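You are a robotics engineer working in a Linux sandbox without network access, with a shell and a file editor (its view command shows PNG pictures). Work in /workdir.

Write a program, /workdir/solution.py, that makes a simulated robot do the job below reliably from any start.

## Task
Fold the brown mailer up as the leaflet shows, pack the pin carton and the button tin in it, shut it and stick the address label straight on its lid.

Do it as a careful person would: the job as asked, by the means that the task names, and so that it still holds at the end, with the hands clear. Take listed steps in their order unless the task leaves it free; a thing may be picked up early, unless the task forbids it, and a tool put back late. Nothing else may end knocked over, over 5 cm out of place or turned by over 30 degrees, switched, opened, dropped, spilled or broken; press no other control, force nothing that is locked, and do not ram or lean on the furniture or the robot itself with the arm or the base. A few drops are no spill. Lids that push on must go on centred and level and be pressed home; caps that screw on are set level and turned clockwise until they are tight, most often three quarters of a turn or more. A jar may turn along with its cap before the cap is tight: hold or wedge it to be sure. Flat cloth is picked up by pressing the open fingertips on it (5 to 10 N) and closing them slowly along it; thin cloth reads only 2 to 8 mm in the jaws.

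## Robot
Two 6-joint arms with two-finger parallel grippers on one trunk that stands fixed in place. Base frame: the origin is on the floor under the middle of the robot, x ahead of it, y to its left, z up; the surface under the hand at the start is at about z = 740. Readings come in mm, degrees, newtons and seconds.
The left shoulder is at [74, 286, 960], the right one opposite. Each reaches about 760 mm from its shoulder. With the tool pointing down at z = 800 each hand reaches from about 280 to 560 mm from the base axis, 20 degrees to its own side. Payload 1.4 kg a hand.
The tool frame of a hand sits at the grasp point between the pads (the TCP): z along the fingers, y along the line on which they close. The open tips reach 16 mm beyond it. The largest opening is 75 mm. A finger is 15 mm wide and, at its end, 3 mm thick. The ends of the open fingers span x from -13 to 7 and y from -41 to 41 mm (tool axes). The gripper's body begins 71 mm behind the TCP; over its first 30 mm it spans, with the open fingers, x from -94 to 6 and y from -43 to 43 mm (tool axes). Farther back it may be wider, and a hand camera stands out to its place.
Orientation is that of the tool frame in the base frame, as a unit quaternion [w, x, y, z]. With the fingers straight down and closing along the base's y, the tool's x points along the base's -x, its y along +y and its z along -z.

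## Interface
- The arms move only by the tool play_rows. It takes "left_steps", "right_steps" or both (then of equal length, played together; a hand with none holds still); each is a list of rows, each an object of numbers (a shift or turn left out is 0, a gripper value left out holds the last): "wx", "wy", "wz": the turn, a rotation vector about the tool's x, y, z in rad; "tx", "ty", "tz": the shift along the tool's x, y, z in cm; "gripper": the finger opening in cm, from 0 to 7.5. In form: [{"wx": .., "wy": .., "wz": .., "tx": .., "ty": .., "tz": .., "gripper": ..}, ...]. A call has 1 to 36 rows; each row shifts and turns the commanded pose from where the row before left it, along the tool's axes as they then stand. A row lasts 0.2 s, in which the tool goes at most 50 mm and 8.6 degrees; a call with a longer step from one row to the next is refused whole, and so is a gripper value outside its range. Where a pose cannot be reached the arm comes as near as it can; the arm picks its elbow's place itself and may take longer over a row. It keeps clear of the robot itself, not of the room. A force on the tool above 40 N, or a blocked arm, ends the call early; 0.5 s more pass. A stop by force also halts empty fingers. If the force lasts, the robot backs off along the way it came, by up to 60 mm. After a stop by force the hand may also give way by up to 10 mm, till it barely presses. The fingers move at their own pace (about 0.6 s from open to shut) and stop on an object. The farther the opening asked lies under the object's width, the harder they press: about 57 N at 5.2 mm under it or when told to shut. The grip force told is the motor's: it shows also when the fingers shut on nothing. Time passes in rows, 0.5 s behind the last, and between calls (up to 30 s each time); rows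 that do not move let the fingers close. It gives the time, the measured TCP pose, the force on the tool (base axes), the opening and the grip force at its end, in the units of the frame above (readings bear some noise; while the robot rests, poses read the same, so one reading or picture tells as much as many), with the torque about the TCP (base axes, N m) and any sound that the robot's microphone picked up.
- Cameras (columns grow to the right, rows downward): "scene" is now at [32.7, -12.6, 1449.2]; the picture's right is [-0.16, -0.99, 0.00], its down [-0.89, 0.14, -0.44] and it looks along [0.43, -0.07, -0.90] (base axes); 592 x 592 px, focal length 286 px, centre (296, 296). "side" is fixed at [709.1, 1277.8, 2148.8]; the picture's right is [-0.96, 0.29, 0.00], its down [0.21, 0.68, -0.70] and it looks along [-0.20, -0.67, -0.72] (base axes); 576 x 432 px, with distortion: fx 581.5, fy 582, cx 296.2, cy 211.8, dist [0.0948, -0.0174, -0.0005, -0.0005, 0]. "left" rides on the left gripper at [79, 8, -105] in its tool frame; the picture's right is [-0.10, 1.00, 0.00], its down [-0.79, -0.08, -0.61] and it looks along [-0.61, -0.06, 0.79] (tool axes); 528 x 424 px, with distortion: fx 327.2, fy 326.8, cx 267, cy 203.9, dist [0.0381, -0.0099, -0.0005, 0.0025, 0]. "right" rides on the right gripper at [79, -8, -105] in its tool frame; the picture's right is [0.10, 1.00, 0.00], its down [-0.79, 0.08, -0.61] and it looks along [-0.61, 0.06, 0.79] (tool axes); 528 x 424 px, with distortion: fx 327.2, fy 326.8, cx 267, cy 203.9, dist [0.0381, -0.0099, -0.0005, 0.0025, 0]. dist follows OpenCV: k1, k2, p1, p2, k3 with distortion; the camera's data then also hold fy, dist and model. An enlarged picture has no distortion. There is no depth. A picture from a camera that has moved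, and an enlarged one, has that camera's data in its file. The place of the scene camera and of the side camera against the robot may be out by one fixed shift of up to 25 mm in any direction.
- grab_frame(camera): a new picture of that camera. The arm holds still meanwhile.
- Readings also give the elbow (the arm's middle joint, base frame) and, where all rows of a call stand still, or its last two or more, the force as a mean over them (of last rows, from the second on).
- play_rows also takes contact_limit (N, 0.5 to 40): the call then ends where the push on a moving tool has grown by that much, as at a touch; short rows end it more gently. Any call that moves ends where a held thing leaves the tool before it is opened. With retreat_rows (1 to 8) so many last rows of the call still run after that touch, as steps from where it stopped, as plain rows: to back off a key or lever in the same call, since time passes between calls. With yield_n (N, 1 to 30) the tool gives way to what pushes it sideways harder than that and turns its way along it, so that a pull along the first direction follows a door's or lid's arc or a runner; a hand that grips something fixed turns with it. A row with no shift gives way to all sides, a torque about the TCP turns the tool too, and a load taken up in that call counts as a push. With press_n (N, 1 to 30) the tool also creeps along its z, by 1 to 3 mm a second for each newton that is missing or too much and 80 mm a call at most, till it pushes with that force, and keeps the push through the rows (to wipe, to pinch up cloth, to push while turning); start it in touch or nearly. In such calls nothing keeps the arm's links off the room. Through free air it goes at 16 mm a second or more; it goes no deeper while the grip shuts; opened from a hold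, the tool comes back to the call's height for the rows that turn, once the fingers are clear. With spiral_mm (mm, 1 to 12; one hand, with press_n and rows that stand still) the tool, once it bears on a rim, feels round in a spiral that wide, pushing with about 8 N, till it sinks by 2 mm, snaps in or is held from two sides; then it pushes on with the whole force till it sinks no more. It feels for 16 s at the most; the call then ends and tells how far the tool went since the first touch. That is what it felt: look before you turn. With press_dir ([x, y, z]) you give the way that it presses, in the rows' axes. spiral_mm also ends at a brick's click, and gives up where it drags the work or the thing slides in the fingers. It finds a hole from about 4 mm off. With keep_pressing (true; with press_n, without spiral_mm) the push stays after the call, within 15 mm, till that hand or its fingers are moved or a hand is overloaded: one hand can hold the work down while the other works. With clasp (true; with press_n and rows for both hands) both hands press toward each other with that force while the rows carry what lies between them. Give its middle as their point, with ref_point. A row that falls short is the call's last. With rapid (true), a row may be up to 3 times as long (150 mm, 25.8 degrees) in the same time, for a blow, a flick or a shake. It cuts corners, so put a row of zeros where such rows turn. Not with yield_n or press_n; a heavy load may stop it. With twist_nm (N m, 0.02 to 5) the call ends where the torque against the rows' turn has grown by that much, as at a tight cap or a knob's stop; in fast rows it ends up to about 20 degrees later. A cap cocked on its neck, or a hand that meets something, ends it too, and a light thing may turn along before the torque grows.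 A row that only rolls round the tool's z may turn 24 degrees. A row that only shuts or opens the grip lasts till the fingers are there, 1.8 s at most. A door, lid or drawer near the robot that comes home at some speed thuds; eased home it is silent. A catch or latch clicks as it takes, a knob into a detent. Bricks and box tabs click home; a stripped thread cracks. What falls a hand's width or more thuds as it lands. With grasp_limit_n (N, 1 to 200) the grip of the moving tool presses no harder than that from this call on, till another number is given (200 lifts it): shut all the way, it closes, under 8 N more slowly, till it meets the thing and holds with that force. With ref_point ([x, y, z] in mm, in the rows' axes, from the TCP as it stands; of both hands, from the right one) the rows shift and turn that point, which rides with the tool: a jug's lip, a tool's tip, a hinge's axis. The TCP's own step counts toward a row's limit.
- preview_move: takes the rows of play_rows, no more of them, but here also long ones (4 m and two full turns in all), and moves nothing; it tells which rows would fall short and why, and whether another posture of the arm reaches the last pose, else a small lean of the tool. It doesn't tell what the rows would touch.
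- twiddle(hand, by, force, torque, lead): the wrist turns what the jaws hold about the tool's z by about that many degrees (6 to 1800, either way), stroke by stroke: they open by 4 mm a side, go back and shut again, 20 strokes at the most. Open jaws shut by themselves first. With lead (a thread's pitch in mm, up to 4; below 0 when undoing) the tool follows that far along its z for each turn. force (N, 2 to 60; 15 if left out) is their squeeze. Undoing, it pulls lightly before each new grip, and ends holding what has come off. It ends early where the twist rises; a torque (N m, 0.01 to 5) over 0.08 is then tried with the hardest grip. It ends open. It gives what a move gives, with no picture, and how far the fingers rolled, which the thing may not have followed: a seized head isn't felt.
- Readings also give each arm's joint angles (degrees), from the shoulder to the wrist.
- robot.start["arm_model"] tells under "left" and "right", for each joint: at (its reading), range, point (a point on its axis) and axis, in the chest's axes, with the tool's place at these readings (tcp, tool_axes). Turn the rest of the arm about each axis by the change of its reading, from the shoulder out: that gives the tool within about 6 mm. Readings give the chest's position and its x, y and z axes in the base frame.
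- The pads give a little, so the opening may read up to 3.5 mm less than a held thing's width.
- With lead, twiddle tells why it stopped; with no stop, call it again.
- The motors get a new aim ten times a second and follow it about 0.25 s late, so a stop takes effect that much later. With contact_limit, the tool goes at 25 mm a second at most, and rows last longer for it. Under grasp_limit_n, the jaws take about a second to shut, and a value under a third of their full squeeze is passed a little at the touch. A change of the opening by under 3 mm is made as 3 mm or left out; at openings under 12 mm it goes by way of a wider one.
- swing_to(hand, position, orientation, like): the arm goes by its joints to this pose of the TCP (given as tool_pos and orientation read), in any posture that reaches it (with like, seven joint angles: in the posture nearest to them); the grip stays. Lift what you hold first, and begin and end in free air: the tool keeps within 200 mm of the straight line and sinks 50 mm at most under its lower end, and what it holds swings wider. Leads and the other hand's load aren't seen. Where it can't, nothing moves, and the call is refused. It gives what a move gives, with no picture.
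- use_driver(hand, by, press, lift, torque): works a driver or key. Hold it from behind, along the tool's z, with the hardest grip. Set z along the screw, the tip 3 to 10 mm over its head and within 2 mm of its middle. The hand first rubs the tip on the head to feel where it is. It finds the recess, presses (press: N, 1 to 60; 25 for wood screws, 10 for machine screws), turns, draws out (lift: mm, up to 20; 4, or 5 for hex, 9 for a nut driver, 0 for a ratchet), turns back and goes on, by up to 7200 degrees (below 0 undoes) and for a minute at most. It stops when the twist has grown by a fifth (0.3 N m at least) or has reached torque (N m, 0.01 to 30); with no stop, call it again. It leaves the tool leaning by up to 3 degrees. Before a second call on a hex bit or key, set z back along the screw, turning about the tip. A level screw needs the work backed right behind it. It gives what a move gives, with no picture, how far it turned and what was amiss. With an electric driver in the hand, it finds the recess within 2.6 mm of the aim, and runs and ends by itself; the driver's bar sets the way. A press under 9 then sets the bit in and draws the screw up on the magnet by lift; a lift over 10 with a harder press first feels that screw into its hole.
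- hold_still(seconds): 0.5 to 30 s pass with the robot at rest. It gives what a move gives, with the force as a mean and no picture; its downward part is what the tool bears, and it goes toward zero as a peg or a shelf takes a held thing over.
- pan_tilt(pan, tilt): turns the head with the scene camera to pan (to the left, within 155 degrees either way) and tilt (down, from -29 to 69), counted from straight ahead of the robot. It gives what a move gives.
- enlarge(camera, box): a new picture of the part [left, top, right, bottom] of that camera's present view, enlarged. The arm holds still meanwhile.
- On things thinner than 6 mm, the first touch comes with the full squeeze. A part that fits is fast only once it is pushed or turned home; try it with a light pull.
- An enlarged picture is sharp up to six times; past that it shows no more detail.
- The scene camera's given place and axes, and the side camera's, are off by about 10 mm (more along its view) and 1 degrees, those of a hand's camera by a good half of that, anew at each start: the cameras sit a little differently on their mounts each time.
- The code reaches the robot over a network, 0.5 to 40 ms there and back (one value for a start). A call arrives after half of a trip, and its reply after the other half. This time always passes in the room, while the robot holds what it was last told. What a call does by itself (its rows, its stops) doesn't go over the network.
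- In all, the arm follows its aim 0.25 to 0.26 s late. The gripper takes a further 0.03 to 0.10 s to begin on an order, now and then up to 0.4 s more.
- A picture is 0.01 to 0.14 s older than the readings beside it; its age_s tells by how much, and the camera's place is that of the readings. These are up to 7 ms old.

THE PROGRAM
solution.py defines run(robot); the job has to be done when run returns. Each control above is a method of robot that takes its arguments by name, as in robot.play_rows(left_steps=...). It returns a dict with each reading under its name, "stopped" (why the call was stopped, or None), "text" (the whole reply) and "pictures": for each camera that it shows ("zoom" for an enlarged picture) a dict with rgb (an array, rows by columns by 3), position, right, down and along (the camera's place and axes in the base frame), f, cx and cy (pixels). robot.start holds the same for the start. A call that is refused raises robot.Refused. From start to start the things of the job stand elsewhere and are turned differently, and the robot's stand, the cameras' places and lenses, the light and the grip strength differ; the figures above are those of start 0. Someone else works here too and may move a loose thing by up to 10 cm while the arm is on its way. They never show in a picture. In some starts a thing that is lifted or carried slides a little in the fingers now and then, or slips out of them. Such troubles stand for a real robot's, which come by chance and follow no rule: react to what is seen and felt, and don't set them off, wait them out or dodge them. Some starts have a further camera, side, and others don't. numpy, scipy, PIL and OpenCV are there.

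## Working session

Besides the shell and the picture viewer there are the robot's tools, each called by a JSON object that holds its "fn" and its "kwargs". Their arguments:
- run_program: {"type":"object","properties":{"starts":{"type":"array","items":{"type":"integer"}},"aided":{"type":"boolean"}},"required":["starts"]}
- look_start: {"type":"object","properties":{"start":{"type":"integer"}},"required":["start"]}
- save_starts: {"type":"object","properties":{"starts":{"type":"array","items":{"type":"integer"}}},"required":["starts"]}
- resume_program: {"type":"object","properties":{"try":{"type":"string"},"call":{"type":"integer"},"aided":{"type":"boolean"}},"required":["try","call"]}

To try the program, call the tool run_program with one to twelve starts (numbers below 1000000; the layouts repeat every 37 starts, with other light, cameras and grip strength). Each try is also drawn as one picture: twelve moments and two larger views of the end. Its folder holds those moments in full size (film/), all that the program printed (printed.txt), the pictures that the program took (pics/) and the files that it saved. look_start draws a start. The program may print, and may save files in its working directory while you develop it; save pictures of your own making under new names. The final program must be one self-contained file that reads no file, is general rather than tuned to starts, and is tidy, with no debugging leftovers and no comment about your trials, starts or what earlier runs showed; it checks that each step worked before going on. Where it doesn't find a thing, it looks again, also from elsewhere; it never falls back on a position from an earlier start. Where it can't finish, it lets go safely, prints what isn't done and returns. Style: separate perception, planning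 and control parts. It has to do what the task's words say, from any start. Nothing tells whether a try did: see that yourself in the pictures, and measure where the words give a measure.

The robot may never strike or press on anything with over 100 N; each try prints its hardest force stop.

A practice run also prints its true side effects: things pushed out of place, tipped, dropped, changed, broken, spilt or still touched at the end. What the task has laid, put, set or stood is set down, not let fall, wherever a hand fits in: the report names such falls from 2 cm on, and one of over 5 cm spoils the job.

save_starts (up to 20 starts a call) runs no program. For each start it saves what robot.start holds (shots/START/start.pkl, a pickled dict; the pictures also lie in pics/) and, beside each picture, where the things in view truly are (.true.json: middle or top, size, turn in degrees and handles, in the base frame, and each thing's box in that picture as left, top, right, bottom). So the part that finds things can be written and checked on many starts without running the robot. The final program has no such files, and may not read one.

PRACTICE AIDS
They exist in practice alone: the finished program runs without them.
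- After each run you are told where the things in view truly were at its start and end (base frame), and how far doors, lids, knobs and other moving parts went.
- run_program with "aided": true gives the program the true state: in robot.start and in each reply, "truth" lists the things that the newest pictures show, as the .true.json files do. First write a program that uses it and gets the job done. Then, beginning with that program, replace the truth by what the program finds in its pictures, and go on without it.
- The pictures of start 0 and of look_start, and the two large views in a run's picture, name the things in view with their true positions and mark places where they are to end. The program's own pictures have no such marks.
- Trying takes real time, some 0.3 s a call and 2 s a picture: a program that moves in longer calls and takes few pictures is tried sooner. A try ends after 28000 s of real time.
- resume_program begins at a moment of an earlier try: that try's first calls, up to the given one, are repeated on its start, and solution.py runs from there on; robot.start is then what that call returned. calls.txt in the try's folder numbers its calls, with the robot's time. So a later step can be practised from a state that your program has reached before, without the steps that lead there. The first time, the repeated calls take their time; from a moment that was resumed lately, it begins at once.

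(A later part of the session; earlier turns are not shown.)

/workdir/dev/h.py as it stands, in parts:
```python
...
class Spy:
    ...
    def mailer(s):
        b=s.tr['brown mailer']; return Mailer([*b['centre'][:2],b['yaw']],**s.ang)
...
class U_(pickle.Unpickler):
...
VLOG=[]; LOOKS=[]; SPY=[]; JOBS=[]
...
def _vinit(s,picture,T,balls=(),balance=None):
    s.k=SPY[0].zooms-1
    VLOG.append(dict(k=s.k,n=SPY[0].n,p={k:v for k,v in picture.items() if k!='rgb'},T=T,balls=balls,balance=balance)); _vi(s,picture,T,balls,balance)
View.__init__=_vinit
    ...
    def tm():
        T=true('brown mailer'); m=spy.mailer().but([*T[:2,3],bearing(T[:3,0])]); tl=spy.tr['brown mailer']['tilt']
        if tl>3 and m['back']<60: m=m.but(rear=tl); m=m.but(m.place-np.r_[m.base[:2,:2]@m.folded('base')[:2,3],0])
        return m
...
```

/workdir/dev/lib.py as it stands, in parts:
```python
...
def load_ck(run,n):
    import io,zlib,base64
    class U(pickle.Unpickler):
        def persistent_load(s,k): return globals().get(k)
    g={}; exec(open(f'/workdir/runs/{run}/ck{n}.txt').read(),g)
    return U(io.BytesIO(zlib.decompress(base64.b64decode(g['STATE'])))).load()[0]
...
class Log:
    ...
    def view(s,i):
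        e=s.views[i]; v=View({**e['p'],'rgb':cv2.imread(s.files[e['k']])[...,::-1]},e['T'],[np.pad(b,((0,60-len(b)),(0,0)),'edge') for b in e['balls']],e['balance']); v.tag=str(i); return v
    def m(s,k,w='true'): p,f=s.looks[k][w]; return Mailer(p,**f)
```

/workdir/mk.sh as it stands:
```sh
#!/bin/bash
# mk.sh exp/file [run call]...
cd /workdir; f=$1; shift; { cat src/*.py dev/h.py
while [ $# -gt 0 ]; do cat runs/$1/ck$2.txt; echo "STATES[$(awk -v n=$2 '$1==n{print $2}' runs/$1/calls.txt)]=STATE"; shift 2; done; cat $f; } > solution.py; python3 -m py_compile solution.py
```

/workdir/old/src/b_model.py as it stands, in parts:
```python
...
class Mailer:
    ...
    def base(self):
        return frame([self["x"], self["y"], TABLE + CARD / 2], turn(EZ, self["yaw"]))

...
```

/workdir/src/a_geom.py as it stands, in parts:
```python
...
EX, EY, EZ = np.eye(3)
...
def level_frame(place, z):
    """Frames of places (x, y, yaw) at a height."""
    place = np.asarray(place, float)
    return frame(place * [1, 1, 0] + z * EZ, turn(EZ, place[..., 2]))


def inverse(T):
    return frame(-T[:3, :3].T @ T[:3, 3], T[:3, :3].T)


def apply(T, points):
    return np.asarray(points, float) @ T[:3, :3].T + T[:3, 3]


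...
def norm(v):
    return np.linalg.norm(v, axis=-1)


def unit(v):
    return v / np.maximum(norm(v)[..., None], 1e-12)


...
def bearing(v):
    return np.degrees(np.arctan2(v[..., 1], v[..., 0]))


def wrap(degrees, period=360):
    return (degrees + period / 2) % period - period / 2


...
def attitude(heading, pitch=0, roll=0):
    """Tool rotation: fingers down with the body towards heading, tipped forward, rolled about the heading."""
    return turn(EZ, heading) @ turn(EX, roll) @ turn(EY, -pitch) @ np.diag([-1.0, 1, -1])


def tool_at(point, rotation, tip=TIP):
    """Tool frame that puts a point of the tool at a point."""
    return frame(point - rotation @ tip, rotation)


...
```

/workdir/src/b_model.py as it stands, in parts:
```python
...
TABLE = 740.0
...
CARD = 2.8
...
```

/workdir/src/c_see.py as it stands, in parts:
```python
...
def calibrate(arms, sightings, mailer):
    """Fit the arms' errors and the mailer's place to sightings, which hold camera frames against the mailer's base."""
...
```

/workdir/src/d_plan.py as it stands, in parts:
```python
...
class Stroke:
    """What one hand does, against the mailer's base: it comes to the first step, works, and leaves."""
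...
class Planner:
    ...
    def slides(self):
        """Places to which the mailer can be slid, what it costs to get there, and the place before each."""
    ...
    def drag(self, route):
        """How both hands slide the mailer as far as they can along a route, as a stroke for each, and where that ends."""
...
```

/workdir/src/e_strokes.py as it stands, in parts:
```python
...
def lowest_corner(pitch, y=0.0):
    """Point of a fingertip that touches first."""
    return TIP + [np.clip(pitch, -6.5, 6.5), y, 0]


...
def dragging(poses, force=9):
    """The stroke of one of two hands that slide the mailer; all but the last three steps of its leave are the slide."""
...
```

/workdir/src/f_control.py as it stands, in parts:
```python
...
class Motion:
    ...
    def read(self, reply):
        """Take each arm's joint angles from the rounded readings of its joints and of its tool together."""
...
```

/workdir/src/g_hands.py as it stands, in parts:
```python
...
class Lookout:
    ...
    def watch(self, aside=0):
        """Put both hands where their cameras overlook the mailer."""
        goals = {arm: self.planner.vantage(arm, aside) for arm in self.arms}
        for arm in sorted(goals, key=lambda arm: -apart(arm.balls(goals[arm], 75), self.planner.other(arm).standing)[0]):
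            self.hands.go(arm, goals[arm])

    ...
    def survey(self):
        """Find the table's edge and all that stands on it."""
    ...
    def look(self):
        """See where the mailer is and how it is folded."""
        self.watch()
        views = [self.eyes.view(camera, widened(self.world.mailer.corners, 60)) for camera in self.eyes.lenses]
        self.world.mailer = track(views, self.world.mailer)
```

```bash
cd /workdir && cat > dev/tr.sh <<'E'
#!/bin/bash
awk -v a=$2 -v b=$3 '{n=$1+0; if(n>0)c=n} c>=a && c<=b' /workdir/runs/$1/trace.txt | grep -v '^[0-9]* t=[0-9]* B=[^a-z]*$' | cut -c1-190
E
chmod +x dev/tr.sh; dev/tr.sh 116_start2 703 718; echo; dev/tr.sh 116_start4 82 88;  dev/tr.sh 116_start4 98 102; dev/tr.sh 116_start4 113 117; echo; dev/tr.sh 116_start3 104 111; echo; dev/tr.sh 116_start5 81 90
```

```text
704 t=1900 l tip=[-151 57 131] e=[-0 2 1] F=[2 -9 2] w=36 B=[492 42 -90],0  
705 t=1903 l tip=[-65 53 89] e=[-1 -0 -2] F=[-2 8 -0] w=36 B=[493 42 -90],0  
706 t=1904 l tip=[-66 56 92] e=[-0 2 1] F=[1 -2 -2] w=36 B=[493 41 -90],0  
707 t=1905 l tip=[-66 54 92] e=[-0 0 0] F=[-1 6 -2] w=36 B=[493 41 -90],0  
708 t=1907 l tip=[-66 55 91] e=[-0 -1 -0] F=[1 -1 0] w=2 B=[491 41 -90],0 wL=-0 
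709 t=1912 r tip=[162 81 114] e=[0 1 0] F=[-1 -9 1] w=15 B=[491 41 -90],0  
710 t=1914 r tip=[109 78 86] e=[1 -2 -3] F=[0 6 -2] w=15 B=[491 41 -90],0  
711 t=1915 r tip=[107 79 88] e=[-0 -1 -2] F=[0 0 -3] w=15 B=[491 41 -90],0  
712 t=1916 r tip=[108 81 90] e=[0 1 0] F=[-0 -1 -2] w=15 B=[491 41 -90],0  
713 t=1917 r tip=[108 80 88] e=[0 0 -1] F=[1 10 -3] w=15 B=[491 41 -90],0  
714 t=1925 l tip=[-64 54 91] e=[-2 -3 -1] F=[-3 -2 -1] w=2 r tip=[69 69 89] e=[6 7 -0] F=[3 -6 2] w=0 B=[488 45 -91],0 wR=20 
716 t=1935 l tip=[-68 55 91] e=[0 -4 -0] F=[0 0 -0] w=2 r tip=[144 58 114] e=[-0 0 -0] F=[-0 -5 -1] w=33 B=[485 40 -92],0 wL=2 wR=16 
717 t=1937 l tip=[-68 57 90] e=[0 -3 -1] F=[-1 5 -2] w=30 r tip=[144 57 114] e=[-0 -1 -0] F=[-1 -5 0] w=33 B=[485 40 -92],0  
718 t=1940 l tip=[-154 56 132] e=[1 -1 2] F=[4 -8 1] w=30 B=[485 40 -92],0  

83 t=170 l tip=[37 270 63] e=[-1 2 0] F=[1 -1 1] w=0 B=[395 -144 21],0  
84 t=174 l tip=[45 232 4] e=[12 -22 18] F=[-1 1 17] w=0 B=[395 -144 21],0  
85 t=179 r tip=[107 -61 75] e=[1 1 3] F=[-6 -1 1] w=0 B=[395 -144 21],0  
86 t=183 r tip=[118 -75 1] e=[10 -9 13] F=[1 1 15] w=0 B=[395 -144 21],0  
87 t=186 l tip=[83 250 3] e=[-126 55 10] F=[1 3 5] w=0 r tip=[116 -75 3] e=[97 15 16] F=[-7 -1 3] w=0 B=[382 -164 17],0  stopped in row 10 (left hand): the force on the tool passed its limit
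88 t=187 l tip=[82 250 4] e=[-0 -1 1] F=[2 3 5] w=0 B=[382 -164 17],0  
98 t=210 l tip=[-29 269 60] e=[1 2 -3] F=[-2 1 3] w=0 B=[382 -164 17],0  
99 t=215 l tip=[-43 233 5] e=[10 -25 18] F=[-1 3 17] w=0 B=[382 -164 17],0  
100 t=220 l tip=[-43 233 5] e=[10 -25 18] F=[-0 1 14] w=0 r tip=[170 8 76] e=[1 0 2] F=[-5 -1 0] w=0 B=[382 -164 17],0  
101 t=224 r tip=[184 -0 3] e=[16 2 12] F=[2 1 16] w=0 B=[382 -164 17],0  
102 t=228 l tip=[54 278 4] e=[-62 -19 11] F=[1 2 5] w=0 r tip=[183 -23 4] e=[58 27 16] F=[-7 -1 3] w=0 B=[381 -195 8],0  stopped in row 20 (left hand): the force on the tool passed its limit
113 t=252 l tip=[-57 268 60] e=[-1 4 -3] F=[2 -2 -2] w=0 B=[381 -195 8],0  
114 t=257 l tip=[-41 230 5] e=[21 -28 26] F=[-2 1 11] w=0 B=[381 -195 8],0  
115 t=262 r tip=[158 14 66] e=[1 0 -1] F=[0 0 2] w=0 B=[381 -195 8],0  
116 t=267 r tip=[181 -2 3] e=[22 0 18] F=[-6 0 15] w=0 B=[381 -195 8],0  
117 t=270 l tip=[15 272 5] e=[-79 -33 15] F=[-2 1 6] w=0 r tip=[183 -5 7] e=[72 36 30] F=[-6 -2 5] w=0 B=[387 -198 5],0  stopped in row 15 (left hand): the force on the tool passed its limit

105 t=223 l tip=[35 -113 65] e=[-1 -1 1] F=[0 0 3] w=0 B=[436 48 -141],0  
106 t=227 l tip=[40 -74 6] e=[-4 26 20] F=[-0 -2 16] w=0 B=[436 48 -141],0  
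107 t=231 r tip=[61 209 65] e=[1 1 1] F=[1 -0 2] w=0 B=[436 48 -141],0  
108 t=235 r tip=[34 234 4] e=[-22 13 23] F=[3 -1 13] w=0 B=[436 48 -141],0  
109 t=238 l tip=[96 -31 7] e=[1 12 12] F=[-3 -5 13] w=0 r tip=[-19 264 7] e=[-11 7 12] F=[4 -2 6] w=0 B=[429 22 -136],0  
110 t=240 l tip=[96 -32 6] e=[10 23 22] F=[-2 1 12] w=0 r tip=[-3 269 3] e=[-21 18 24] F=[2 2 9] w=0 B=[429 22 -136],0  
111 t=243 l tip=[76 -61 64] e=[1 2 1] F=[-1 4 -3] w=0 B=[429 22 -136],0  

82 t=176 l tip=[-80 87 63] e=[2 0 -0] F=[-0 2 0] w=0 B=[365 -104 36],0  
83 t=180 l tip=[-118 77 5] e=[-14 -6 16] F=[1 -2 14] w=0 B=[365 -104 36],0  
84 t=185 r tip=[157 -16 87] e=[-10 -17 12] F=[-2 -0 0] w=0 B=[365 -104 36],0  
85 t=187 r tip=[97 -88 133] e=[2 1 -2] F=[6 -0 0] w=0 B=[365 -104 36],0  
86 t=190 r tip=[158 -18 86] e=[-9 -18 12] F=[-7 1 1] w=0 B=[365 -104 36],0  
87 t=192 r tip=[97 -89 132] e=[2 0 -3] F=[6 -1 0] w=0 B=[365 -104 36],0  
```

```bash
cd /workdir && export OMP_NUM_THREADS=1 && cat > /tmp/t3.py <<'E'
exec(open('/workdir/dev/lib.py').read())
import os
def go(run):
    L=open(f'/workdir/runs/{run}/trace.txt').read().split('\n'); out=[]
    for i,l in enumerate(L):
        if l.startswith('  slide to') and not L[i+1].startswith('  do'):
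            n=int(L[i-1].split()[0][1:]); goal=np.array(l.split('[')[1].strip(' ]').split(),float)
            d=load_ck(run,n); P=d['planner']; places,cost,before=P.slides()
            k=(norm((places-goal)[:,:2])+abs(wrap(places[:,2]-goal[2]))).argmin(); nodes=[k]
            while before[nodes[-1]]>=0: nodes.append(before[nodes[-1]])
            route=np.vstack([P.world.mailer.place, places[nodes[-2::-1] or nodes]]); route[:,2]=np.unwrap(route[:,2],period=360); route[1:-1]=(route[:-2]+2*route[1:-1]+route[2:])/4
            tips={'l':[],'r':[]}
            for x in L[i+1:]:
                if x.startswith('#'): break
                for h,t,e,F in re.findall(r'([lr]) tip=\[(.*?)\] e=\[(.*?)\] F=\[(.*?)\]',x): tips[h].append((np.array(t.split(),float),np.array(F.split(),float),'stopped' in x))
            for h in 'lr':
                low=[k for k,t in enumerate(tips[h]) if t[0][2]<9]
                if len(low)<2: continue
                hov=tips[h][low[0]-1][0]; on=tips[h][low[0]][0]; z=unit(on+25*EZ-hov); m=P.world.mailer; zb=m.base[:3,:3]@z
                a=P.arms[h=='r']; rad=bearing(apply(m.base,on)-a.shoulder)
                out.append(f"{run} {n} {h} on={on} slant={np.degrees(np.arccos(-z[2])):.0f} dir={wrap(bearing(zb)-rad):.0f} r={norm((apply(m.base,on)-a.shoulder)[:2]):.0f} slip={[int(norm((tips[h][k][0]-on)[:2])) for k in low[1:]]} Fz={[int(tips[h][k][1][2]) for k in low]} len={norm((route[-1]-route[0])*[1,1,3]):.0f}"+(' STOP' if any(t[2] for t in tips[h]) else ''))
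    return '\n'.join(out)
from multiprocessing import Pool
for o in Pool(2).map(go,['116_start2','116_start3','116_start4','116_start28']): print(o)
E
python3 /tmp/t3.py
```

```text
116_start2 82 l on=[-189.   -3.    4.] slant=48 dir=-21 r=646 slip=[103, 97] Fz=[11, 7, 7] len=223
116_start2 82 r on=[112.  80.   3.] slant=46 dir=-8 r=536 slip=[45, 41] Fz=[13, 7, 4] len=223
116_start2 96 l on=[-183.    3.    3.] slant=30 dir=48 r=553 slip=[22, 17] Fz=[16, 12, 13] len=85
116_start2 96 r on=[122.  -0.   4.] slant=37 dir=0 r=484 slip=[11, 6] Fz=[25, 10, 9] len=85
116_start3 104 l on=[ 40. -74.   6.] slant=49 dir=-22 r=371 slip=[70, 70] Fz=[16, 13, 12] len=92
116_start3 104 r on=[ 34. 234.   4.] slant=46 dir=-20 r=519 slip=[60, 50] Fz=[13, 6, 9] len=92
116_start4 82 l on=[ 45. 232.   4.] slant=49 dir=-22 r=363 slip=[42, 41] Fz=[17, 5, 5] len=330 STOP
116_start4 82 r on=[118. -75.   1.] slant=20 dir=-46 r=489 slip=[2] Fz=[15, 3] len=330 STOP
116_start4 97 l on=[-43. 233.   5.] slant=52 dir=-44 r=332 slip=[0, 106] Fz=[17, 14, 5] len=326 STOP
116_start4 97 r on=[184.  -0.   3.] slant=19 dir=-34 r=533 slip=[23] Fz=[16, 3] len=326 STOP
116_start4 112 l on=[-41. 230.   5.] slant=54 dir=-12 r=370 slip=[70, 70] Fz=[11, 6, 4] len=318 STOP
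116_start4 112 r on=[181.  -2.   3.] slant=36 dir=-41 r=516 slip=[3] Fz=[15, 5] len=318 STOP
116_start4 127 l on=[-44. 235.   5.] slant=40 dir=-40 r=375 slip=[38, 60, 58] Fz=[20, 9, 8, 9] len=313
116_start4 127 r on=[182.  -2.   3.] slant=46 dir=-45 r=520 slip=[44, 46, 43] Fz=[14, 11, 10, 7] len=313
116_start4 142 l on=[ 40. 238.   1.] slant=40 dir=-19 r=582 slip=[38, 35] Fz=[12, 5, 6] len=70
116_start4 142 r on=[113. -73.   3.] slant=23 dir=-68 r=294 slip=[27, 25] Fz=[16, 12, 11] len=70
```

```bash
cd /workdir && export OMP_NUM_THREADS=1 && grep -n "def leads" -A8 old/src_c11/d_plan.py | head -12; grep -n "def dragging" -A6 old/src_c11/e_strokes.py; python3 - <<'E'
s=open('dev/h.py').read()
s=s.replace("    s.k=SPY[0].zooms-1\n","    s.k=len(VLOG); cv2.imwrite(f'v{s.k}.jpg',picture['rgb'][...,::-1],[cv2.IMWRITE_JPEG_QUALITY,96,cv2.IMWRITE_JPEG_SAMPLING_FACTOR,cv2.IMWRITE_JPEG_SAMPLING_FACTOR_444])\n")
open('dev/h.py','w').write(s)
s=open('dev/lib.py').read()
s=s.replace("cv2.imread(s.files[e['k']])","cv2.imread(f\"{s.dir}/v{e['k']}.jpg\")")
open('dev/lib.py','w').write(s)
E
cat > exp/w1.py <<'E'
def main(j,spy):
    who=int(spy.start['pictures']['scene']['rgb'].sum())
    j.lookout.calibrate()
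    if j.mailer.place[0]>500: return j.lookout.survey()
    j.world.label=np.eye(4); j.lookout.look(); sign=1
    sets=[(7,0,0,9),(25,0,0,9),(43,0,0,9),(7,24,0,9),(25,12,0,9),(7,0,16,9),(0,0,0,9),(7,0,0,5),(25,0,0,15),(-7,0,0,9)]
    for pitch,roll,op,force in sets:
        m=j.mailer; bases=level_frame(m.place+np.outer(np.linspace(0,1,6),[0,100*sign if (pitch,roll,op,force)!=sets[0] else 60,0]),TABLE+CARD/2); S={}
        for arm in j.arms:
            pts=bases[:,:3]@[-arm.side*182,0,1,1]
            S[arm]=dragging(inverse(m.base)@tool_at(pts,attitude(bearing(pts-arm.shoulder),pitch,roll),lowest_corner(pitch)),force)
            S[arm]=Stroke([s._replace(opening=op) for s in S[arm].work],[s._replace(opening=op) for s in S[arm].leave])
        j.hands.drag(S); spy.grab_frame(camera='scene'); j.world.mailer=tm(); print(pitch,roll,op,force,'moved',(j.mailer.place-m.place).round(),'of',(bases[-1]-bases[0])[1,3].round()); sign=-np.sign(j.mailer.place[1])
E
./mk.sh exp/w1.py
```

```text
328:    def leads(self, arm, bases):
329-        """Ways in which a hand's shut fingertips can stay on a spot of the mailer while that goes through some frames."""
330-        (mailer, spots), leads, back = firm_spots(self.world.mailer), [], np.linalg.inv(bases)[:, None]
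331-        rolls = (0,) if len(spots) > 10 else (0, -22, 22)
332-        for spot, aside, pitch, roll in product(spots, (0, -35, 35, -70, 70), (14, 32), rolls):
333-            points = bases[:, :3] @ np.r_[spot, 1]
334-            poses = tool_at(points, attitude(bearing(points - arm.shoulder) + aside, pitch, roll), lowest_corner(pitch))
335-            count = leading(self.world.on_table(points) > 20)
336-            for above in (frame(9 * EZ) @ poses, hovering(poses)):
96:def dragging(poses, force=13):
97-    """The stroke of one of two hands that slide the mailer; all but the last three steps of its leave are the slide."""
98-    def at(pose, pull=0):
99-        return Step(pose, 0, 5 + 10 * np.any(pull), force=force * (TABLE_FRICTION * pull - EZ), foot=lowest_corner(90))
100-    pulls = unit(np.gradient(poses[:, :3] @ np.r_[TIP, 1], axis=0))
101-    work = [Step(hovering(poses[0]), 0), Step(frame(14 * EZ) @ poses[0], 0, 20), Step(poses[0], 0, 5), at(poses[0])]
102-    slide = [at(pose, pull) for pose, pull in zip(poses, pulls)] + [at(poses[-1])]
```

{"fn": "run_program", "kwargs": {"starts": [28,7], "aided": true}}

```text
start 28: the program ran to its end; ended at 370 s after 156 calls; force stops 0; side effects: none; picture: runs/117_start28/film.png
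truly, at the start (base frame, mm): brown mailer middle [403.0, -1.0, 741.0], turned -98.0 degrees; pin carton middle [676.0, 223.0, 748.0], turned -140.0 degrees; brown mailer inside top [406.0, -2.0, 743.0], turned -98.0 degrees; button tin middle [388.0, 336.0, 748.0], turned 18.0 degrees; address label middle [608.0, -337.0, 815.0], turned -78.0 degrees; brown mailer right front ear middle [307.0, -103.0, 741.0], turned to -0.0 degrees (shut 90.0, open 0.0); brown mailer left front ear middle [337.0, 122.0, 741.0], turned to -0.0 degrees (shut 90.0, open 0.0); brown mailer right outer wall middle [386.0, -123.0, 741.0], turned to -0.0 degrees (shut 90.0, open 0.0); brown mailer left wall top middle [423.0, 152.0, 741.0], turned to 0.0 degrees (shut 90.0, open 0.0); brown mailer left inner wall middle [427.0, 184.0, 741.0], turned to 0.0 degrees (shut 90.0, open 0.0); brown mailer left outer wall middle [419.0, 120.0, 741.0], turned to -0.0 degrees (shut 90.0, open 0.0); brown mailer right wall top middle [382.0, -155.0, 741.0], turned to 0.0 degrees (shut 90.0, open 0.0); brown mailer front wall middle [321.0, 10.0, 741.0], turned to -0.0 degrees (shut 90.0, open 0.0); brown mailer right inner wall middle [378.0, -186.0, 741.0], turned to 0.0 degrees (shut 90.0, open 0.0); brown mailer right back ear middle [468.0, -125.0, 741.0], turned to 0.0 degrees (shut 90.0, open 0.0); brown mailer left back ear middle [498.0, 101.0, 741.0], turned to 0.0 degrees (shut 90.0, open 0.0)
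truly, at the end (base frame, mm): brown mailer middle [427.0, -16.0, 742.0], turned -100.0 degrees; pin carton middle [676.0, 223.0, 748.0], turned -140.0 degrees; brown mailer inside top [431.0, -17.0, 743.0], turned -100.0 degrees; button tin middle [388.0, 336.0, 748.0], turned 18.0 degrees; address label middle [608.0, -337.0, 815.0], turned -78.0 degrees; brown mailer right inner wall middle [395.0, -200.0, 742.0], turned to 0.0 degrees (shut 90.0, open 0.0); brown mailer left inner wall middle [460.0, 168.0, 742.0], turned to 0.1 degrees (shut 90.0, open 0.0); brown mailer left wall top middle [454.0, 136.0, 742.0], turned to -0.1 degrees (shut 90.0, open 0.0); brown mailer right wall top middle [400.0, -169.0, 742.0], turned to -0.0 degrees (shut 90.0, open 0.0); brown mailer left outer wall middle [449.0, 104.0, 742.0], turned to 0.0 degrees (shut 90.0, open 0.0); brown mailer right outer wall middle [406.0, -137.0, 742.0], turned to 0.0 degrees (shut 90.0, open 0.0); brown mailer left front ear middle [367.0, 110.0, 742.0], turned to 0.0 degrees (shut 90.0, open 0.0); brown mailer left back ear middle [527.0, 81.0, 742.0], turned to 0.0 degrees (shut 90.0, open 0.0); brown mailer right back ear middle [488.0, -142.0, 742.0], turned to 0.0 degrees (shut 90.0, open 0.0); brown mailer right front ear middle [327.0, -114.0, 742.0], turned to 0.0 degrees (shut 90.0, open 0.0); brown mailer right lid wing middle [572.0, -147.0, 742.0], turned to 0.0 degrees (shut 90.0, open 0.0)
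truly, parts that move: brown mailer right front ear turns from 90 (shut) to 0 (open) degrees: -0 at the start, -0 to -0 on the way, 0 at the end; brown mailer left front ear turns from 90 (shut) to 0 (open) degrees: -0 at the start, -0 to -0 on the way, 0 at the end; brown mailer right outer wall turns from 90 (shut) to 0 (open) degrees: -0 at the start, -0 to -0 on the way, 0 at the end; brown mailer left wall top turns from 90 (shut) to 0 (open) degrees: 0 at the start, -0.1 to 0 on the way, -0.1 at the end; brown mailer left inner wall turns from 90 (shut) to 0 (open) degrees: 0 at the start, 0 to 0.2 on the way, 0.1 at the end; brown mailer left outer wall turns from 90 (shut) to 0 (open) degrees: -0 at the start, -0 to -0 on the way, 0 at the end; brown mailer right wall top turns from 90 (shut) to 0 (open) degrees: 0 at the start, -0.2 to 0 on the way, -0 at the end; brown mailer front wall turns from 90 (shut) to 0 (open) degrees: -0 at the start, -0 to -0 on the way, 0 at the end
cal [404.4  -5.4 -97.6] [403.  -1. -98.] 131
#66 t=145    
7 0 0 9 moved [ 1. 54.  0.] of 60.0
25 0 0 9 moved [  5. -89.   1.] of -100.0
43 0 0 9 moved [ 4. 89.  0.] of 100.0
7 24 0 9 moved [  3. -81.  -1.] of -100.0
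25 12 0 9 moved [ 0. 94.  0.] of 100.0
7 0 16 9 moved [  5. -80.  -1.] of -100.0
0 0 0 9 moved [-1. 84.  0.] of 100.0
7 0 0 5 moved [  3. -83.   0.] of -100.0
25 0 0 15 moved [ 2. 89.  0.] of 100.0
-7 0 0 9 moved [  3. -92.  -1.] of -100.0
real 438 cpu 16

start 7: the program ran to its end; ended at 223 s after 99 calls; force stops 0; side effects: none; picture: runs/117_start7/film.png
truly, at the start (base frame, mm): brown mailer middle [553.0, 143.0, 741.0], turned 137.0 degrees; pin carton middle [664.0, 452.0, 748.0], turned 70.0 degrees; brown mailer inside top [550.0, 140.0, 743.0], turned 137.0 degrees; button tin middle [366.0, 320.0, 748.0], turned -101.0 degrees; address label middle [408.0, -220.0, 815.0], turned -106.0 degrees; brown mailer tuck flap middle [388.0, -34.0, 741.0], turned to -0.0 degrees (shut 90.0, open 0.0); brown mailer right inner wall middle [417.0, 270.0, 741.0], turned to 0.0 degrees (shut 90.0, open 0.0); brown mailer right lid wing middle [365.0, 93.0, 741.0], turned to 0.0 degrees (shut 90.0, open 0.0); brown mailer right wall top middle [440.0, 249.0, 741.0], turned to 0.0 degrees (shut 90.0, open 0.0); brown mailer lid middle [441.0, 23.0, 741.0], turned to -0.0 degrees (shut 90.0, open 0.0); brown mailer right outer wall middle [463.0, 227.0, 741.0], turned to -0.0 degrees (shut 90.0, open 0.0); brown mailer right back ear middle [414.0, 161.0, 741.0], turned to 0.0 degrees (shut 90.0, open 0.0); label feeder middle [447.0, -231.0, 777.0], turned -106.0 degrees; brown mailer right front ear middle [526.0, 281.0, 741.0], turned to -0.0 degrees (shut 90.0, open 0.0); brown mailer left lid wing middle [516.0, -48.0, 741.0], turned to 0.0 degrees (shut 90.0, open 0.0); brown mailer back wall middle [497.0, 82.0, 741.0], turned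 to -0.0 degrees (shut 90.0, open 0.0)
truly, at the end (base frame, mm): brown mailer middle [553.0, 143.0, 741.0], turned 137.0 degrees; pin carton middle [664.0, 452.0, 748.0], turned 70.0 degrees; brown mailer inside top [550.0, 140.0, 743.0], turned 137.0 degrees; button tin middle [366.0, 320.0, 748.0], turned -101.0 degrees; address label middle [408.0, -220.0, 815.0], turned -106.0 degrees; brown mailer right front ear middle [526.0, 281.0, 741.0], turned to -0.0 degrees (shut 90.0, open 0.0); brown mailer right inner wall middle [417.0, 270.0, 741.0], turned to 0.0 degrees (shut 90.0, open 0.0); brown mailer right wall top middle [440.0, 249.0, 741.0], turned to 0.0 degrees (shut 90.0, open 0.0); brown mailer right outer wall middle [463.0, 227.0, 741.0], turned to -0.0 degrees (shut 90.0, open 0.0); label feeder middle [447.0, -231.0, 777.0], turned -106.0 degrees; brown mailer front wall middle [610.0, 204.0, 741.0], turned to 0.0 degrees (shut 90.0, open 0.0); brown mailer right back ear middle [414.0, 161.0, 741.0], turned to 0.0 degrees (shut 90.0, open 0.0)
truly, parts that move: brown mailer tuck flap turns from 90 (shut) to 0 (open) degrees: -0 at the start, -0 to -0 on the way, -0 at the end; brown mailer right inner wall turns from 90 (shut) to 0 (open) degrees: 0 at the start, 0 to 0 on the way, 0 at the end; brown mailer right lid wing turns from 90 (shut) to 0 (open) degrees: 0 at the start, 0 to 0 on the way, 0 at the end; brown mailer right wall top turns from 90 (shut) to 0 (open) degrees: 0 at the start, 0 to 0 on the way, 0 at the end; brown mailer lid turns from 90 (shut) to 0 (open) degrees: -0 at the start, -0 to -0 on the way, -0 at the end; brown mailer right outer wall turns from 90 (shut) to 0 (open) degrees: -0 at the start, -0 to -0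 on the way, -0 at the end; brown mailer right back ear turns from 90 (shut) to 0 (open) degrees: 0 at the start, 0 to 0 on the way, 0 at the end; brown mailer right front ear turns from 90 (shut) to 0 (open) degrees: -0 at the start, -0 to -0 on the way, -0 at the end
cal [547.8 143.5 137.4] [553. 143. 137.] 131
    address label err [ 4.7 -4.3] -0.1 at [ 405. -220.  815.]
{name} is not to be seen")
<run_path>.Trouble: the pin carton is not to be seen

real 184 cpu 17
```

```bash
cd /workdir && export OMP_NUM_THREADS=1 && cat > exp/w1.py <<'E'
def main(j,spy):
    sign=1; A=((-182,0),(182,0)); B=((-45,235),(60,-80)); C=((-115,-80),(100,170))
    sets=[(43,24,A,0),(43,-24,A,0),(25,24,A,0),(25,-24,A,0),(25,0,B,0),(25,0,C,0),(25,0,A,20),(25,0,A,-20),(25,0,B,15),(25,0,B,-15)]
    for pitch,roll,sp,rt in sets:
        m=j.mailer; bases=level_frame(m.place+np.outer(np.linspace(0,1,6),[-5,0 if rt else 70*sign,rt]),TABLE+CARD/2); S={}
        for arm,s in zip(j.arms,sp):
            pts=bases[:,:3]@[*s,1,1]
            S[arm]=dragging(inverse(m.base)@tool_at(pts,attitude(bearing(pts-arm.shoulder),pitch,roll),lowest_corner(pitch)))
        j.hands.drag(S); j.lookout.watch(); spy.grab_frame(camera='scene'); j.world.mailer=tm(); print(pitch,roll,sp,'moved',(j.mailer.place-m.place).round(),'of',(bases[-1]-bases[0])[1,3].round(),rt); sign=-np.sign(j.mailer.place[1])
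E
./mk.sh exp/w1.py 117_start28 66; cat src/c_see.py
```

```text
# =========================================================================== perception: pictures

# Tints, as log(red / green) and log(blue / green), once a camera's colours are balanced on the table.
TABLE_TINT = np.array([-0.11, -0.29])


def tint_of(colours):
    logs = np.log(colours + 4)
    return logs[..., ::2] - logs[..., 1:2]


def soft_step(values, low, high):
    return np.clip((values - low) / (high - low), 0, 1)


def table_grid(xs, ys, z=TABLE):
    return np.stack(np.meshgrid(xs, ys, z, indexing="ij"), -1)[:, :, 0].astype(float)


class View:
    """A picture without distortion, the frame of its camera, and where the robot is not in the way."""

    def __init__(self, picture, T, robot_balls=(), balance=None):
        self.T, self.f, self.middle = T, picture["f"], np.array([picture["cx"], picture["cy"]]) - 0.5
        self.colours = cv2.GaussianBlur(picture["rgb"].astype(np.float32), (0, 0), 0.8)
        self.free = np.ones(self.colours.shape[:2], np.uint8)
        for balls, part in product(robot_balls, Arm.PARTS):
            self.cover(balls[part], 1.15 * Arm.RADII[part] + 1.5)
        self.balance = self.table_balance() if balance is None else balance
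        self.colours *= self.balance
        self.tint = tint_of(self.colours)

    def cover(self, centres, radii):
        ahead = self.depth(centres) > radii + 12
        rim = turn(EZ, np.arange(0, 360, 30))[..., 0] @ self.T[:3, :3].T
        if ahead.any():
            pixels = self.project(centres[ahead, None] + radii[ahead, None, None] * rim).reshape(-1, 2)
            cv2.fillConvexPoly(self.free, cv2.convexHull(np.clip(pixels, -9000, 9000).astype(np.int32)), 0)

    def hide(self, solid):
        """Leave out of account what a solid covers."""
        rim = np.vstack([solid.outline, along_outline(solid.outline, 40)[0]])
        corners = apply(solid.T, np.vstack([rim + share * solid.thickness * EZ for share in np.linspace(-0.5, 0.5, 5)]))
        self.cover(corners, np.full(len(corners), 3))

    def table_balance(self):
        """Factors that give the table, as the commonest greenish colour, its usual tint and brightness."""
        grid = table_grid(np.arange(330, 700, 4), np.arange(-560, 560, 4))
        colours = self.at(self.colours, grid)[self.at(self.free, grid) > 0]
        tints = tint_of(colours)
        near = norm(tints - TABLE_TINT) < 0.2
        if near.sum() < 300:
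            raise Trouble("the table is not to be seen")
        for _ in range(3):
            near = norm(tints - np.median(tints[near], 0)) < 0.07
        return 110 * np.exp([TABLE_TINT[0], 0, TABLE_TINT[1]]) / np.median(colours[near], 0)

    def depth(self, points):
        return (points - self.T[:3, 3]) @ self.T[:3, 2]

    def project(self, points):
        local = (points - self.T[:3, 3]) @ self.T[:3, :3]
        return local[..., :2] / np.maximum(local[..., 2:], 1) * self.f + self.middle

    def rays(self, pixels):
        return (pixels - self.middle) / self.f @ self.T[:3, :2].T + self.T[:3, 2]

    def pick(self, image, pixels):
        """Values of an image at the nearest pixels; zero outside it and where the robot is."""
        rows, columns = self.free.shape
        u, v = np.moveaxis(np.rint(pixels).astype(int), -1, 0)
        inside = (u >= 0) & (u < columns) & (v >= 0) & (v < rows)
        u, v = u * inside, v * inside
        return (image[v, u].T * (inside * self.free[v, u]).T).T

    def at(self, image, points):
        return self.pick(image, self.project(points))

    @cached_property
    def card(self):
        """From 0 to 1, how much each pixel looks like card."""
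        red, blue = np.moveaxis(self.tint, -1, 0)
        return soft_step(red - blue, 0.33, 0.44) * soft_step(red, 0.07, 0.14)

    @cached_property
    def table(self):
        return soft_step(norm(self.tint - TABLE_TINT), 0.16, 0.08)

    @cached_property
    def brown(self):
        """How much of the card's colour there is in each pixel: none in the table, in grey and in the card's cut edges."""
        return self.colours @ np.float32([1, -0.6, -0.4])


# =========================================================================== perception: the mailer

class Blank:
    """Points along the panels' edges and on their faces, and a chart of the panels with a cell for each mm."""

    CORNER = np.array([-220, -120])

    def __init__(self):
        self.chart = np.full((400, 440), -1, np.int8)
        rims = []
        for index, (_, _, _, outline) in enumerate(PANELS.values()):
            cv2.fillPoly(self.chart, [np.rint(outline[:, :2] - self.CORNER).astype(np.int32)], index)
            points, normals = along_outline(outline, 6, 2)
            rims.append(np.c_[points, normals, np.full(len(points), index)])
        rims = np.vstack(rims)
        rims = rims[(abs(rims[:, 0]) < 214) | (abs(abs(rims[:, 1]) - 29) > 12)]  # the tabs are left out
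        self.points, self.normals, self.panel = rims[:, :3], rims[:, 3:6], rims[:, 6].astype(int)
        rows, columns = np.nonzero(self.chart[::12, ::12] >= 0)
        self.faces = np.c_[12 * np.c_[columns, rows] + self.CORNER, 0 * rows]
        self.face_panel = self.chart[12 * rows, 12 * columns]
        self.hanging = np.array([[each in hanging_on(name) for name in PANELS] for each in PANELS])

    def hits(self, frames, eye, rays):
        """For each panel and ray, at what depth they meet; infinite where they do not."""
        local = frames[:, :3, :3].transpose(0, 2, 1)
        eyes, rays = local @ (eye - frames[:, :3, 3])[..., None], local @ rays.T
        depth = -eyes[:, 2] / (rays[:, 2] + 1e-9)
        x, y = (np.clip(eyes[:, i] + depth * rays[:, i] - self.CORNER[i] + 0.5, 0, size - 1).astype(int)
                for i, size in enumerate(self.chart.shape[::-1]))
        return np.where(self.chart[y, x] == np.arange(len(frames))[:, None], depth, np.inf)


BLANK = Blank()
Edges = namedtuple("Edges", "panel points pixels outward length bare")
Edges.__doc__ = """Points on the edges that a view should show; bare ones have no card behind them."""


def panel_frames(mailer):
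    return mailer.base @ mailer.frames


def placed(frames, points):
    return np.einsum("nij,nj->ni", frames[:, :3, :3], points) + frames[:, :3, 3]


def visible_edges(view, frames):
    eye, own = view.T[:3, 3], frames[BLANK.panel]
    points, faces = placed(own, BLANK.points), own[:, :3, 2]
    facing = np.sign(((eye - points) * faces).sum(1))[:, None]
    points = points + facing * faces * CARD / 2
    tangents = own[:, :3, 1] * BLANK.normals[:, :1] - own[:, :3, 0] * BLANK.normals[:, 1:2]
    pixels, depth = view.project(points), view.depth(points)
    along = (view.project(points + tangents) - pixels) * facing
    outward, scale = unit(along)[:, ::-1] * [-1, 1], view.f / depth
    middles = view.project(points - facing * faces * CARD / 2)
    inside, outside = (BLANK.hits(frames, eye, view.rays(middles + mm * scale[:, None] * outward)) for mm in (-2.5, 3.5))
    behind, far = frames[outside.argmin(0), :3], outside.min(0)
    flush = (abs((behind[..., 2] * faces).sum(1)) > 0.85) & (abs(((points - behind[..., 3]) * behind[..., 2]).sum(1)) < 3)
    flush &= np.isfinite(far)
    seen = (inside.argmin(0) == BLANK.panel) & np.isfinite(inside.min(0)) & ~flush & (far > depth - 6)
    seen &= view.pick(view.free, pixels) > 0
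    return Edges(*(each[seen] for each in (BLANK.panel, points, pixels, outward, norm(along) / scale, np.isinf(far))))


def measure_edges(view, edges, reach):
    """For each edge point, how far outward (mm) the picture shows the edge, in what direction, and how surely."""
    scale, offsets = view.f / view.depth(edges.points), np.linspace(-reach - 1, reach + 1, int(4 * reach) + 9)
    pixels = edges.pixels[:, None] + (offsets * scale[:, None])[..., None] * edges.outward[:, None]
    inner, outer = (map_coordinates(view.brown, (pixels + step * edges.outward[:, None]).T[::-1], order=1, mode="nearest").T
                    for step in (-1.2, 1.2))
    fall = np.where(edges.bare[:, None], inner - outer, np.maximum(inner - outer, 0.7 * (outer - inner)))
    fall *= view.pick(view.card, pixels - 3 * edges.outward[:, None]) > 0.3
    rows, best = np.arange(len(fall)), (fall * (1 - 0.5 * abs(offsets) / reach))[:, 1:-1].argmax(1) + 1
    a, b, c = (fall[rows, best + i] for i in (-1, 0, 1))
    found = offsets[best] + (offsets[1] - offsets[0]) * np.clip((a - c) / np.minimum(2 * (a - 2 * b + c), -1e-6), -1, 1)
    sure = soft_step(b / (np.maximum(inner, outer)[rows, best].clip(0) + 8), 0.05, 0.2) * (abs(found) < reach)
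    rays = view.rays(edges.pixels)
    across = view.rays(edges.pixels + edges.outward) - rays
    direction = unit(np.cross(rays, np.cross(across, view.T[:3, 2])))
    return found * (direction * unit(across)).sum(1), direction, sure * edges.length * np.where(edges.bare, 1, 0.5)


def twist_rates(points, directions, centre):
    """How far points move along directions for each part of a small turn about a centre, and of a shift."""
    return np.c_[np.cross(points - centre, directions), directions]


def twist_about(centre, six):
    return frame(centre) @ small_frame(six) @ frame(-centre)


def likely_place(views, mailer, places):
    """That one of the places at which most of the mailer lies on what looks like card, and the share that does."""
    points = placed(mailer.frames[BLANK.face_panel], BLANK.faces)[::2]
    shares = []
    for chunk in np.array_split(places, len(places) // 2000 + 1):
        bases = level_frame(chunk, TABLE + CARD / 2)
        spots = points @ bases[:, :3, :3].transpose(0, 2, 1) + bases[:, None, :3, 3]
        shares.append(np.mean([view.at(view.card - (1 + view.table) / 2, spots).mean(1) for view in views], 0))
    shares = np.concatenate(shares)
    return places[shares.argmax()], 2 * shares.max()


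def places_around(place, mm, degrees, count=9, turns=9):
    shifts = np.linspace(-mm, mm, count)
    return place + np.array(list(product(shifts, shifts, np.linspace(-degrees, degrees, turns))))


def locate(views, mailer, mm, degrees):
    """Where the mailer lies, within so many mm and degrees of where it is thought to, and how well that fits."""
    found = []
    for yaw in np.arange(-(degrees // 30), degrees // 30 + 1) * 30:
        place = mailer.place + yaw * EZ
        for search in ((mm, 10, 2 * int(mm / 30) + 3, 3), (18, 9, 7, 7), (5, 2, 5, 5)):
            place, share = likely_place(views, mailer, places_around(place, *search))
        found.append((share, tuple(place)))
    share, place = max(found)
    return mailer.but(place), share


def camera_by_blank(view, mailer):
    """Move a view's camera to where it must be to see the mailer as it does.

    Gives the covariance of that frame about the mailer's base, or None if too little of the mailer is seen.
    """
    centre, frames = mailer.base[:3, 3], panel_frames(mailer)
    for reach in (22, 16, 12, 8, 5, 3, 2, 2):
        edges = visible_edges(view, frames)
        if len(edges.panel) < 60:
            return None
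        misses, directions, sure = measure_edges(view, edges, reach)
        rates, step = twist_rates(edges.points, directions, centre), np.zeros(6)
        for _ in range(4):
            weighted = rates.T * sure / (1 + ((misses - rates @ step) / (reach / 5)) ** 2)
            information = weighted @ rates + np.diag([300] * 3 + [0.002] * 3)
            step = np.linalg.solve(information, weighted @ misses)
        view.T = inverse(twist_about(centre, step)) @ view.T
    return np.linalg.inv(information) if sure @ (abs(misses) < 1) > 0.6 * edges.length.sum() else None


# =========================================================================== perception: calibration

Sighting = namedtuple("Sighting", "arm q way camera spread")


def calibrate(arms, sightings, mailer):
    """Fit the arms' errors and the mailer's place to sightings, which hold camera frames against the mailer's base."""
    expected = np.r_[np.radians([0.5, 0.5, 0.5, 2.5, 2.5, 2.5, 0.35, 0.35, 0.35]), 4, 4, 9, 7, 7, 4]
    noise = np.diag(np.r_[np.radians([0.08] * 3), [0.5] * 3] ** 2)
    weights = [np.linalg.inv(np.linalg.cholesky(each.spread + noise)) for each in sightings]

    def misses(values):
        for arm, errors in zip(arms, values[3:].reshape(2, -1) * expected):
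            arm.offsets, arm.mount_error, arm.shift = np.split(errors, [6, 12])
        base, rows = mailer.but(mailer.place + values[:3]).base, []
        for (arm, q, way, camera, _), weight in zip(sightings, weights):
            miss = base @ camera @ inverse(arm.camera_at(q, way))
            six = weight @ np.r_[rotvec(miss), apply(miss, base[:3, 3]) - base[:3, 3]]
            rows.append(six / (1 + norm(six) / 12) ** 0.6)
        return np.r_[np.ravel(rows), values[3:], values[:3] / 40]

    values = least_squares(misses, np.zeros(33), method="lm", xtol=1e-4, ftol=1e-4).x
    misses(values)
    return mailer.but(mailer.place + values[:3])


# =========================================================================== perception: the other things

def looks_like(view, name):
    """Where a view shows the colour of an item, or of paper: masks for different light, the second of which holds in any."""
    red, blue = np.moveaxis(view.tint, -1, 0)
    if name == "pin carton":
        return [(red > least) & (blue > -cast) & (view.colours[..., 0] > light)
                for least, cast, light in ((0.2, 0.12, 40), (0.09, 0.12, 70), (-0.01, 0.12, 170), (0.35, 0.22, 30))]
    if name == "button tin":
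        return [(red < most) & (blue > least) & (blue < 0.08) & (view.colours[..., 1] > light)
                for most, least, light in ((-0.35, -0.22, 25), (-0.22, -0.22, 25), (-0.05, -0.19, 55), (-0.02, -0.12, 110))]
    return [(view.colours[..., 2] > light) & (red - blue < 0.3) & (red > -0.06) for light in (115, 75, 170)]


def outlines(mask):
    return cv2.findContours(mask, cv2.RETR_EXTERNAL, cv2.CHAIN_APPROX_SIMPLE)[0]


def find_patch(view, name, size, plane, within):
    """Frame of a rectangle of a thing's colour in a plane, near its origin, and how far (mm) its sides are from size."""
    cell = max(0.5, within / 250)
    steps = np.arange(-within, within, cell)
    masks = view.at(np.stack(looks_like(view, name), -1), apply(plane, table_grid(steps, steps, 0)))
    speck, *gaps = (cv2.getStructuringElement(cv2.MORPH_ELLIPSE, (int(mm / cell) | 1,) * 2) for mm in (11, 5, 28))
    found = []
    for mask, across in product(np.moveaxis(masks, -1, 0).astype(np.uint8, order="C"), gaps):
        mask = cv2.fillPoly(0 * mask, outlines(cv2.morphologyEx(mask, cv2.MORPH_CLOSE, across)), 1)
        for outline in outlines(cv2.morphologyEx(mask, cv2.MORPH_OPEN, speck)):
            middle, sides, yaw = cv2.minAreaRect(steps[outline[:, 0, ::-1]].astype(np.float32, order="C"))
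            if (sides[0] > sides[1]) != (size[0] > size[1]):
                sides, yaw = sides[::-1], yaw + 90
            inside = cv2.fillPoly(0 * mask, [outline], 1) > 0
            if inside.sum() * cell ** 2 > 0.65 * np.prod(sides) and masks[inside, 1].mean() > 0.02:
                found.append((plane @ level_frame([*middle, wrap(yaw, 180)], 0), abs(np.subtract(sides, size)).max()))
    return min(found, key=lambda each: each[1], default=(None, np.inf))


def find_thing(view, name, near, within):
    """Frame of an item or of the label, and its error in size; the label's y leads onto its dark feeder."""
    T, error = find_patch(view, name, ITEMS.get(name, LABEL), frame(near), within)
    if T is None or name in ITEMS:
        return T, error
    red, blue = np.moveaxis(view.tint, -1, 0)
    grey = (blue > -0.1) & (abs(red) < 0.2) & (view.colours[..., 1] < 150)
    around = np.array([[-42, 28, 0], [-42, 55, 0], [0, 60, 0], [42, 55, 0], [42, 28, 0]])
    ways = [T, T @ frame(rotation=turn(EZ, 180))]
    counts = [view.at(grey, apply(each, around)).sum() for each in ways]
    return ways[np.argmax(counts)], error if max(counts) > 2 else np.inf


def table_chart(views):
    """Cells of the table's plane, those in which some view shows the table, and those in which one shows paper."""
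    grid = table_grid(np.arange(100, 1000, 4), np.arange(-640, 640, 4))
    bare = np.any([view.at(view.table, grid) > 0.6 for view in views], 0).astype(np.uint8)
    bare = cv2.morphologyEx(cv2.morphologyEx(bare, cv2.MORPH_OPEN, np.ones((3, 9))), cv2.MORPH_CLOSE, np.ones((3, 7)))
    return grid, bare > 0, np.any([view.at(looks_like(view, "paper")[0], grid) for view in views], 0)


def find_table_edge(views):
    """The table's near edge, as a line (x, y, offset) with its normal pointing onto the table."""
    grid, bare, _ = table_chart(views)
    firsts = grid[bare.argmax(0), np.arange(bare.shape[1])][bare.any(0)]
    lines = np.array([[cosd(skew), sind(skew), -x] for skew in range(-16, 17) for x in range(110, 460, 3)])
    behind = lines[:, :2] @ firsts[:, :2].T + lines[:, 2:]
    return lines[((abs(behind) < 7).sum(1) - (behind < -12).sum(1)).argmax()]


def find_leaflet(views):
    """A solid round the leaflet, which stands on the table and leans back."""
    grid, bare, paper = table_chart(views)
    covered = cv2.morphologyEx((paper & ~bare & (grid[..., 0] > 520) & (abs(grid[..., 1]) < 480)).astype(np.uint8), cv2.MORPH_OPEN, np.ones((3, 3)))
    count, groups, sizes, _ = cv2.connectedComponentsWithStats(covered)
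    if count < 2 or sizes[1:, cv2.CC_STAT_AREA].max() < 900:
        return None
    cells = grid[groups == 1 + sizes[1:, cv2.CC_STAT_AREA].argmax()]
    cells = cells[cells[:, 0] < cells[:, 0].min() + 140]
    outline = cells[cv2.convexHull(cells[:, :2].astype(np.float32), returnPoints=False).ravel()]
    foot = outline[outline[:, 0].argmin()]
    return Prism(about(foot, EY, 15) @ frame(foot + 110 * EZ), outline - foot, 380)
```

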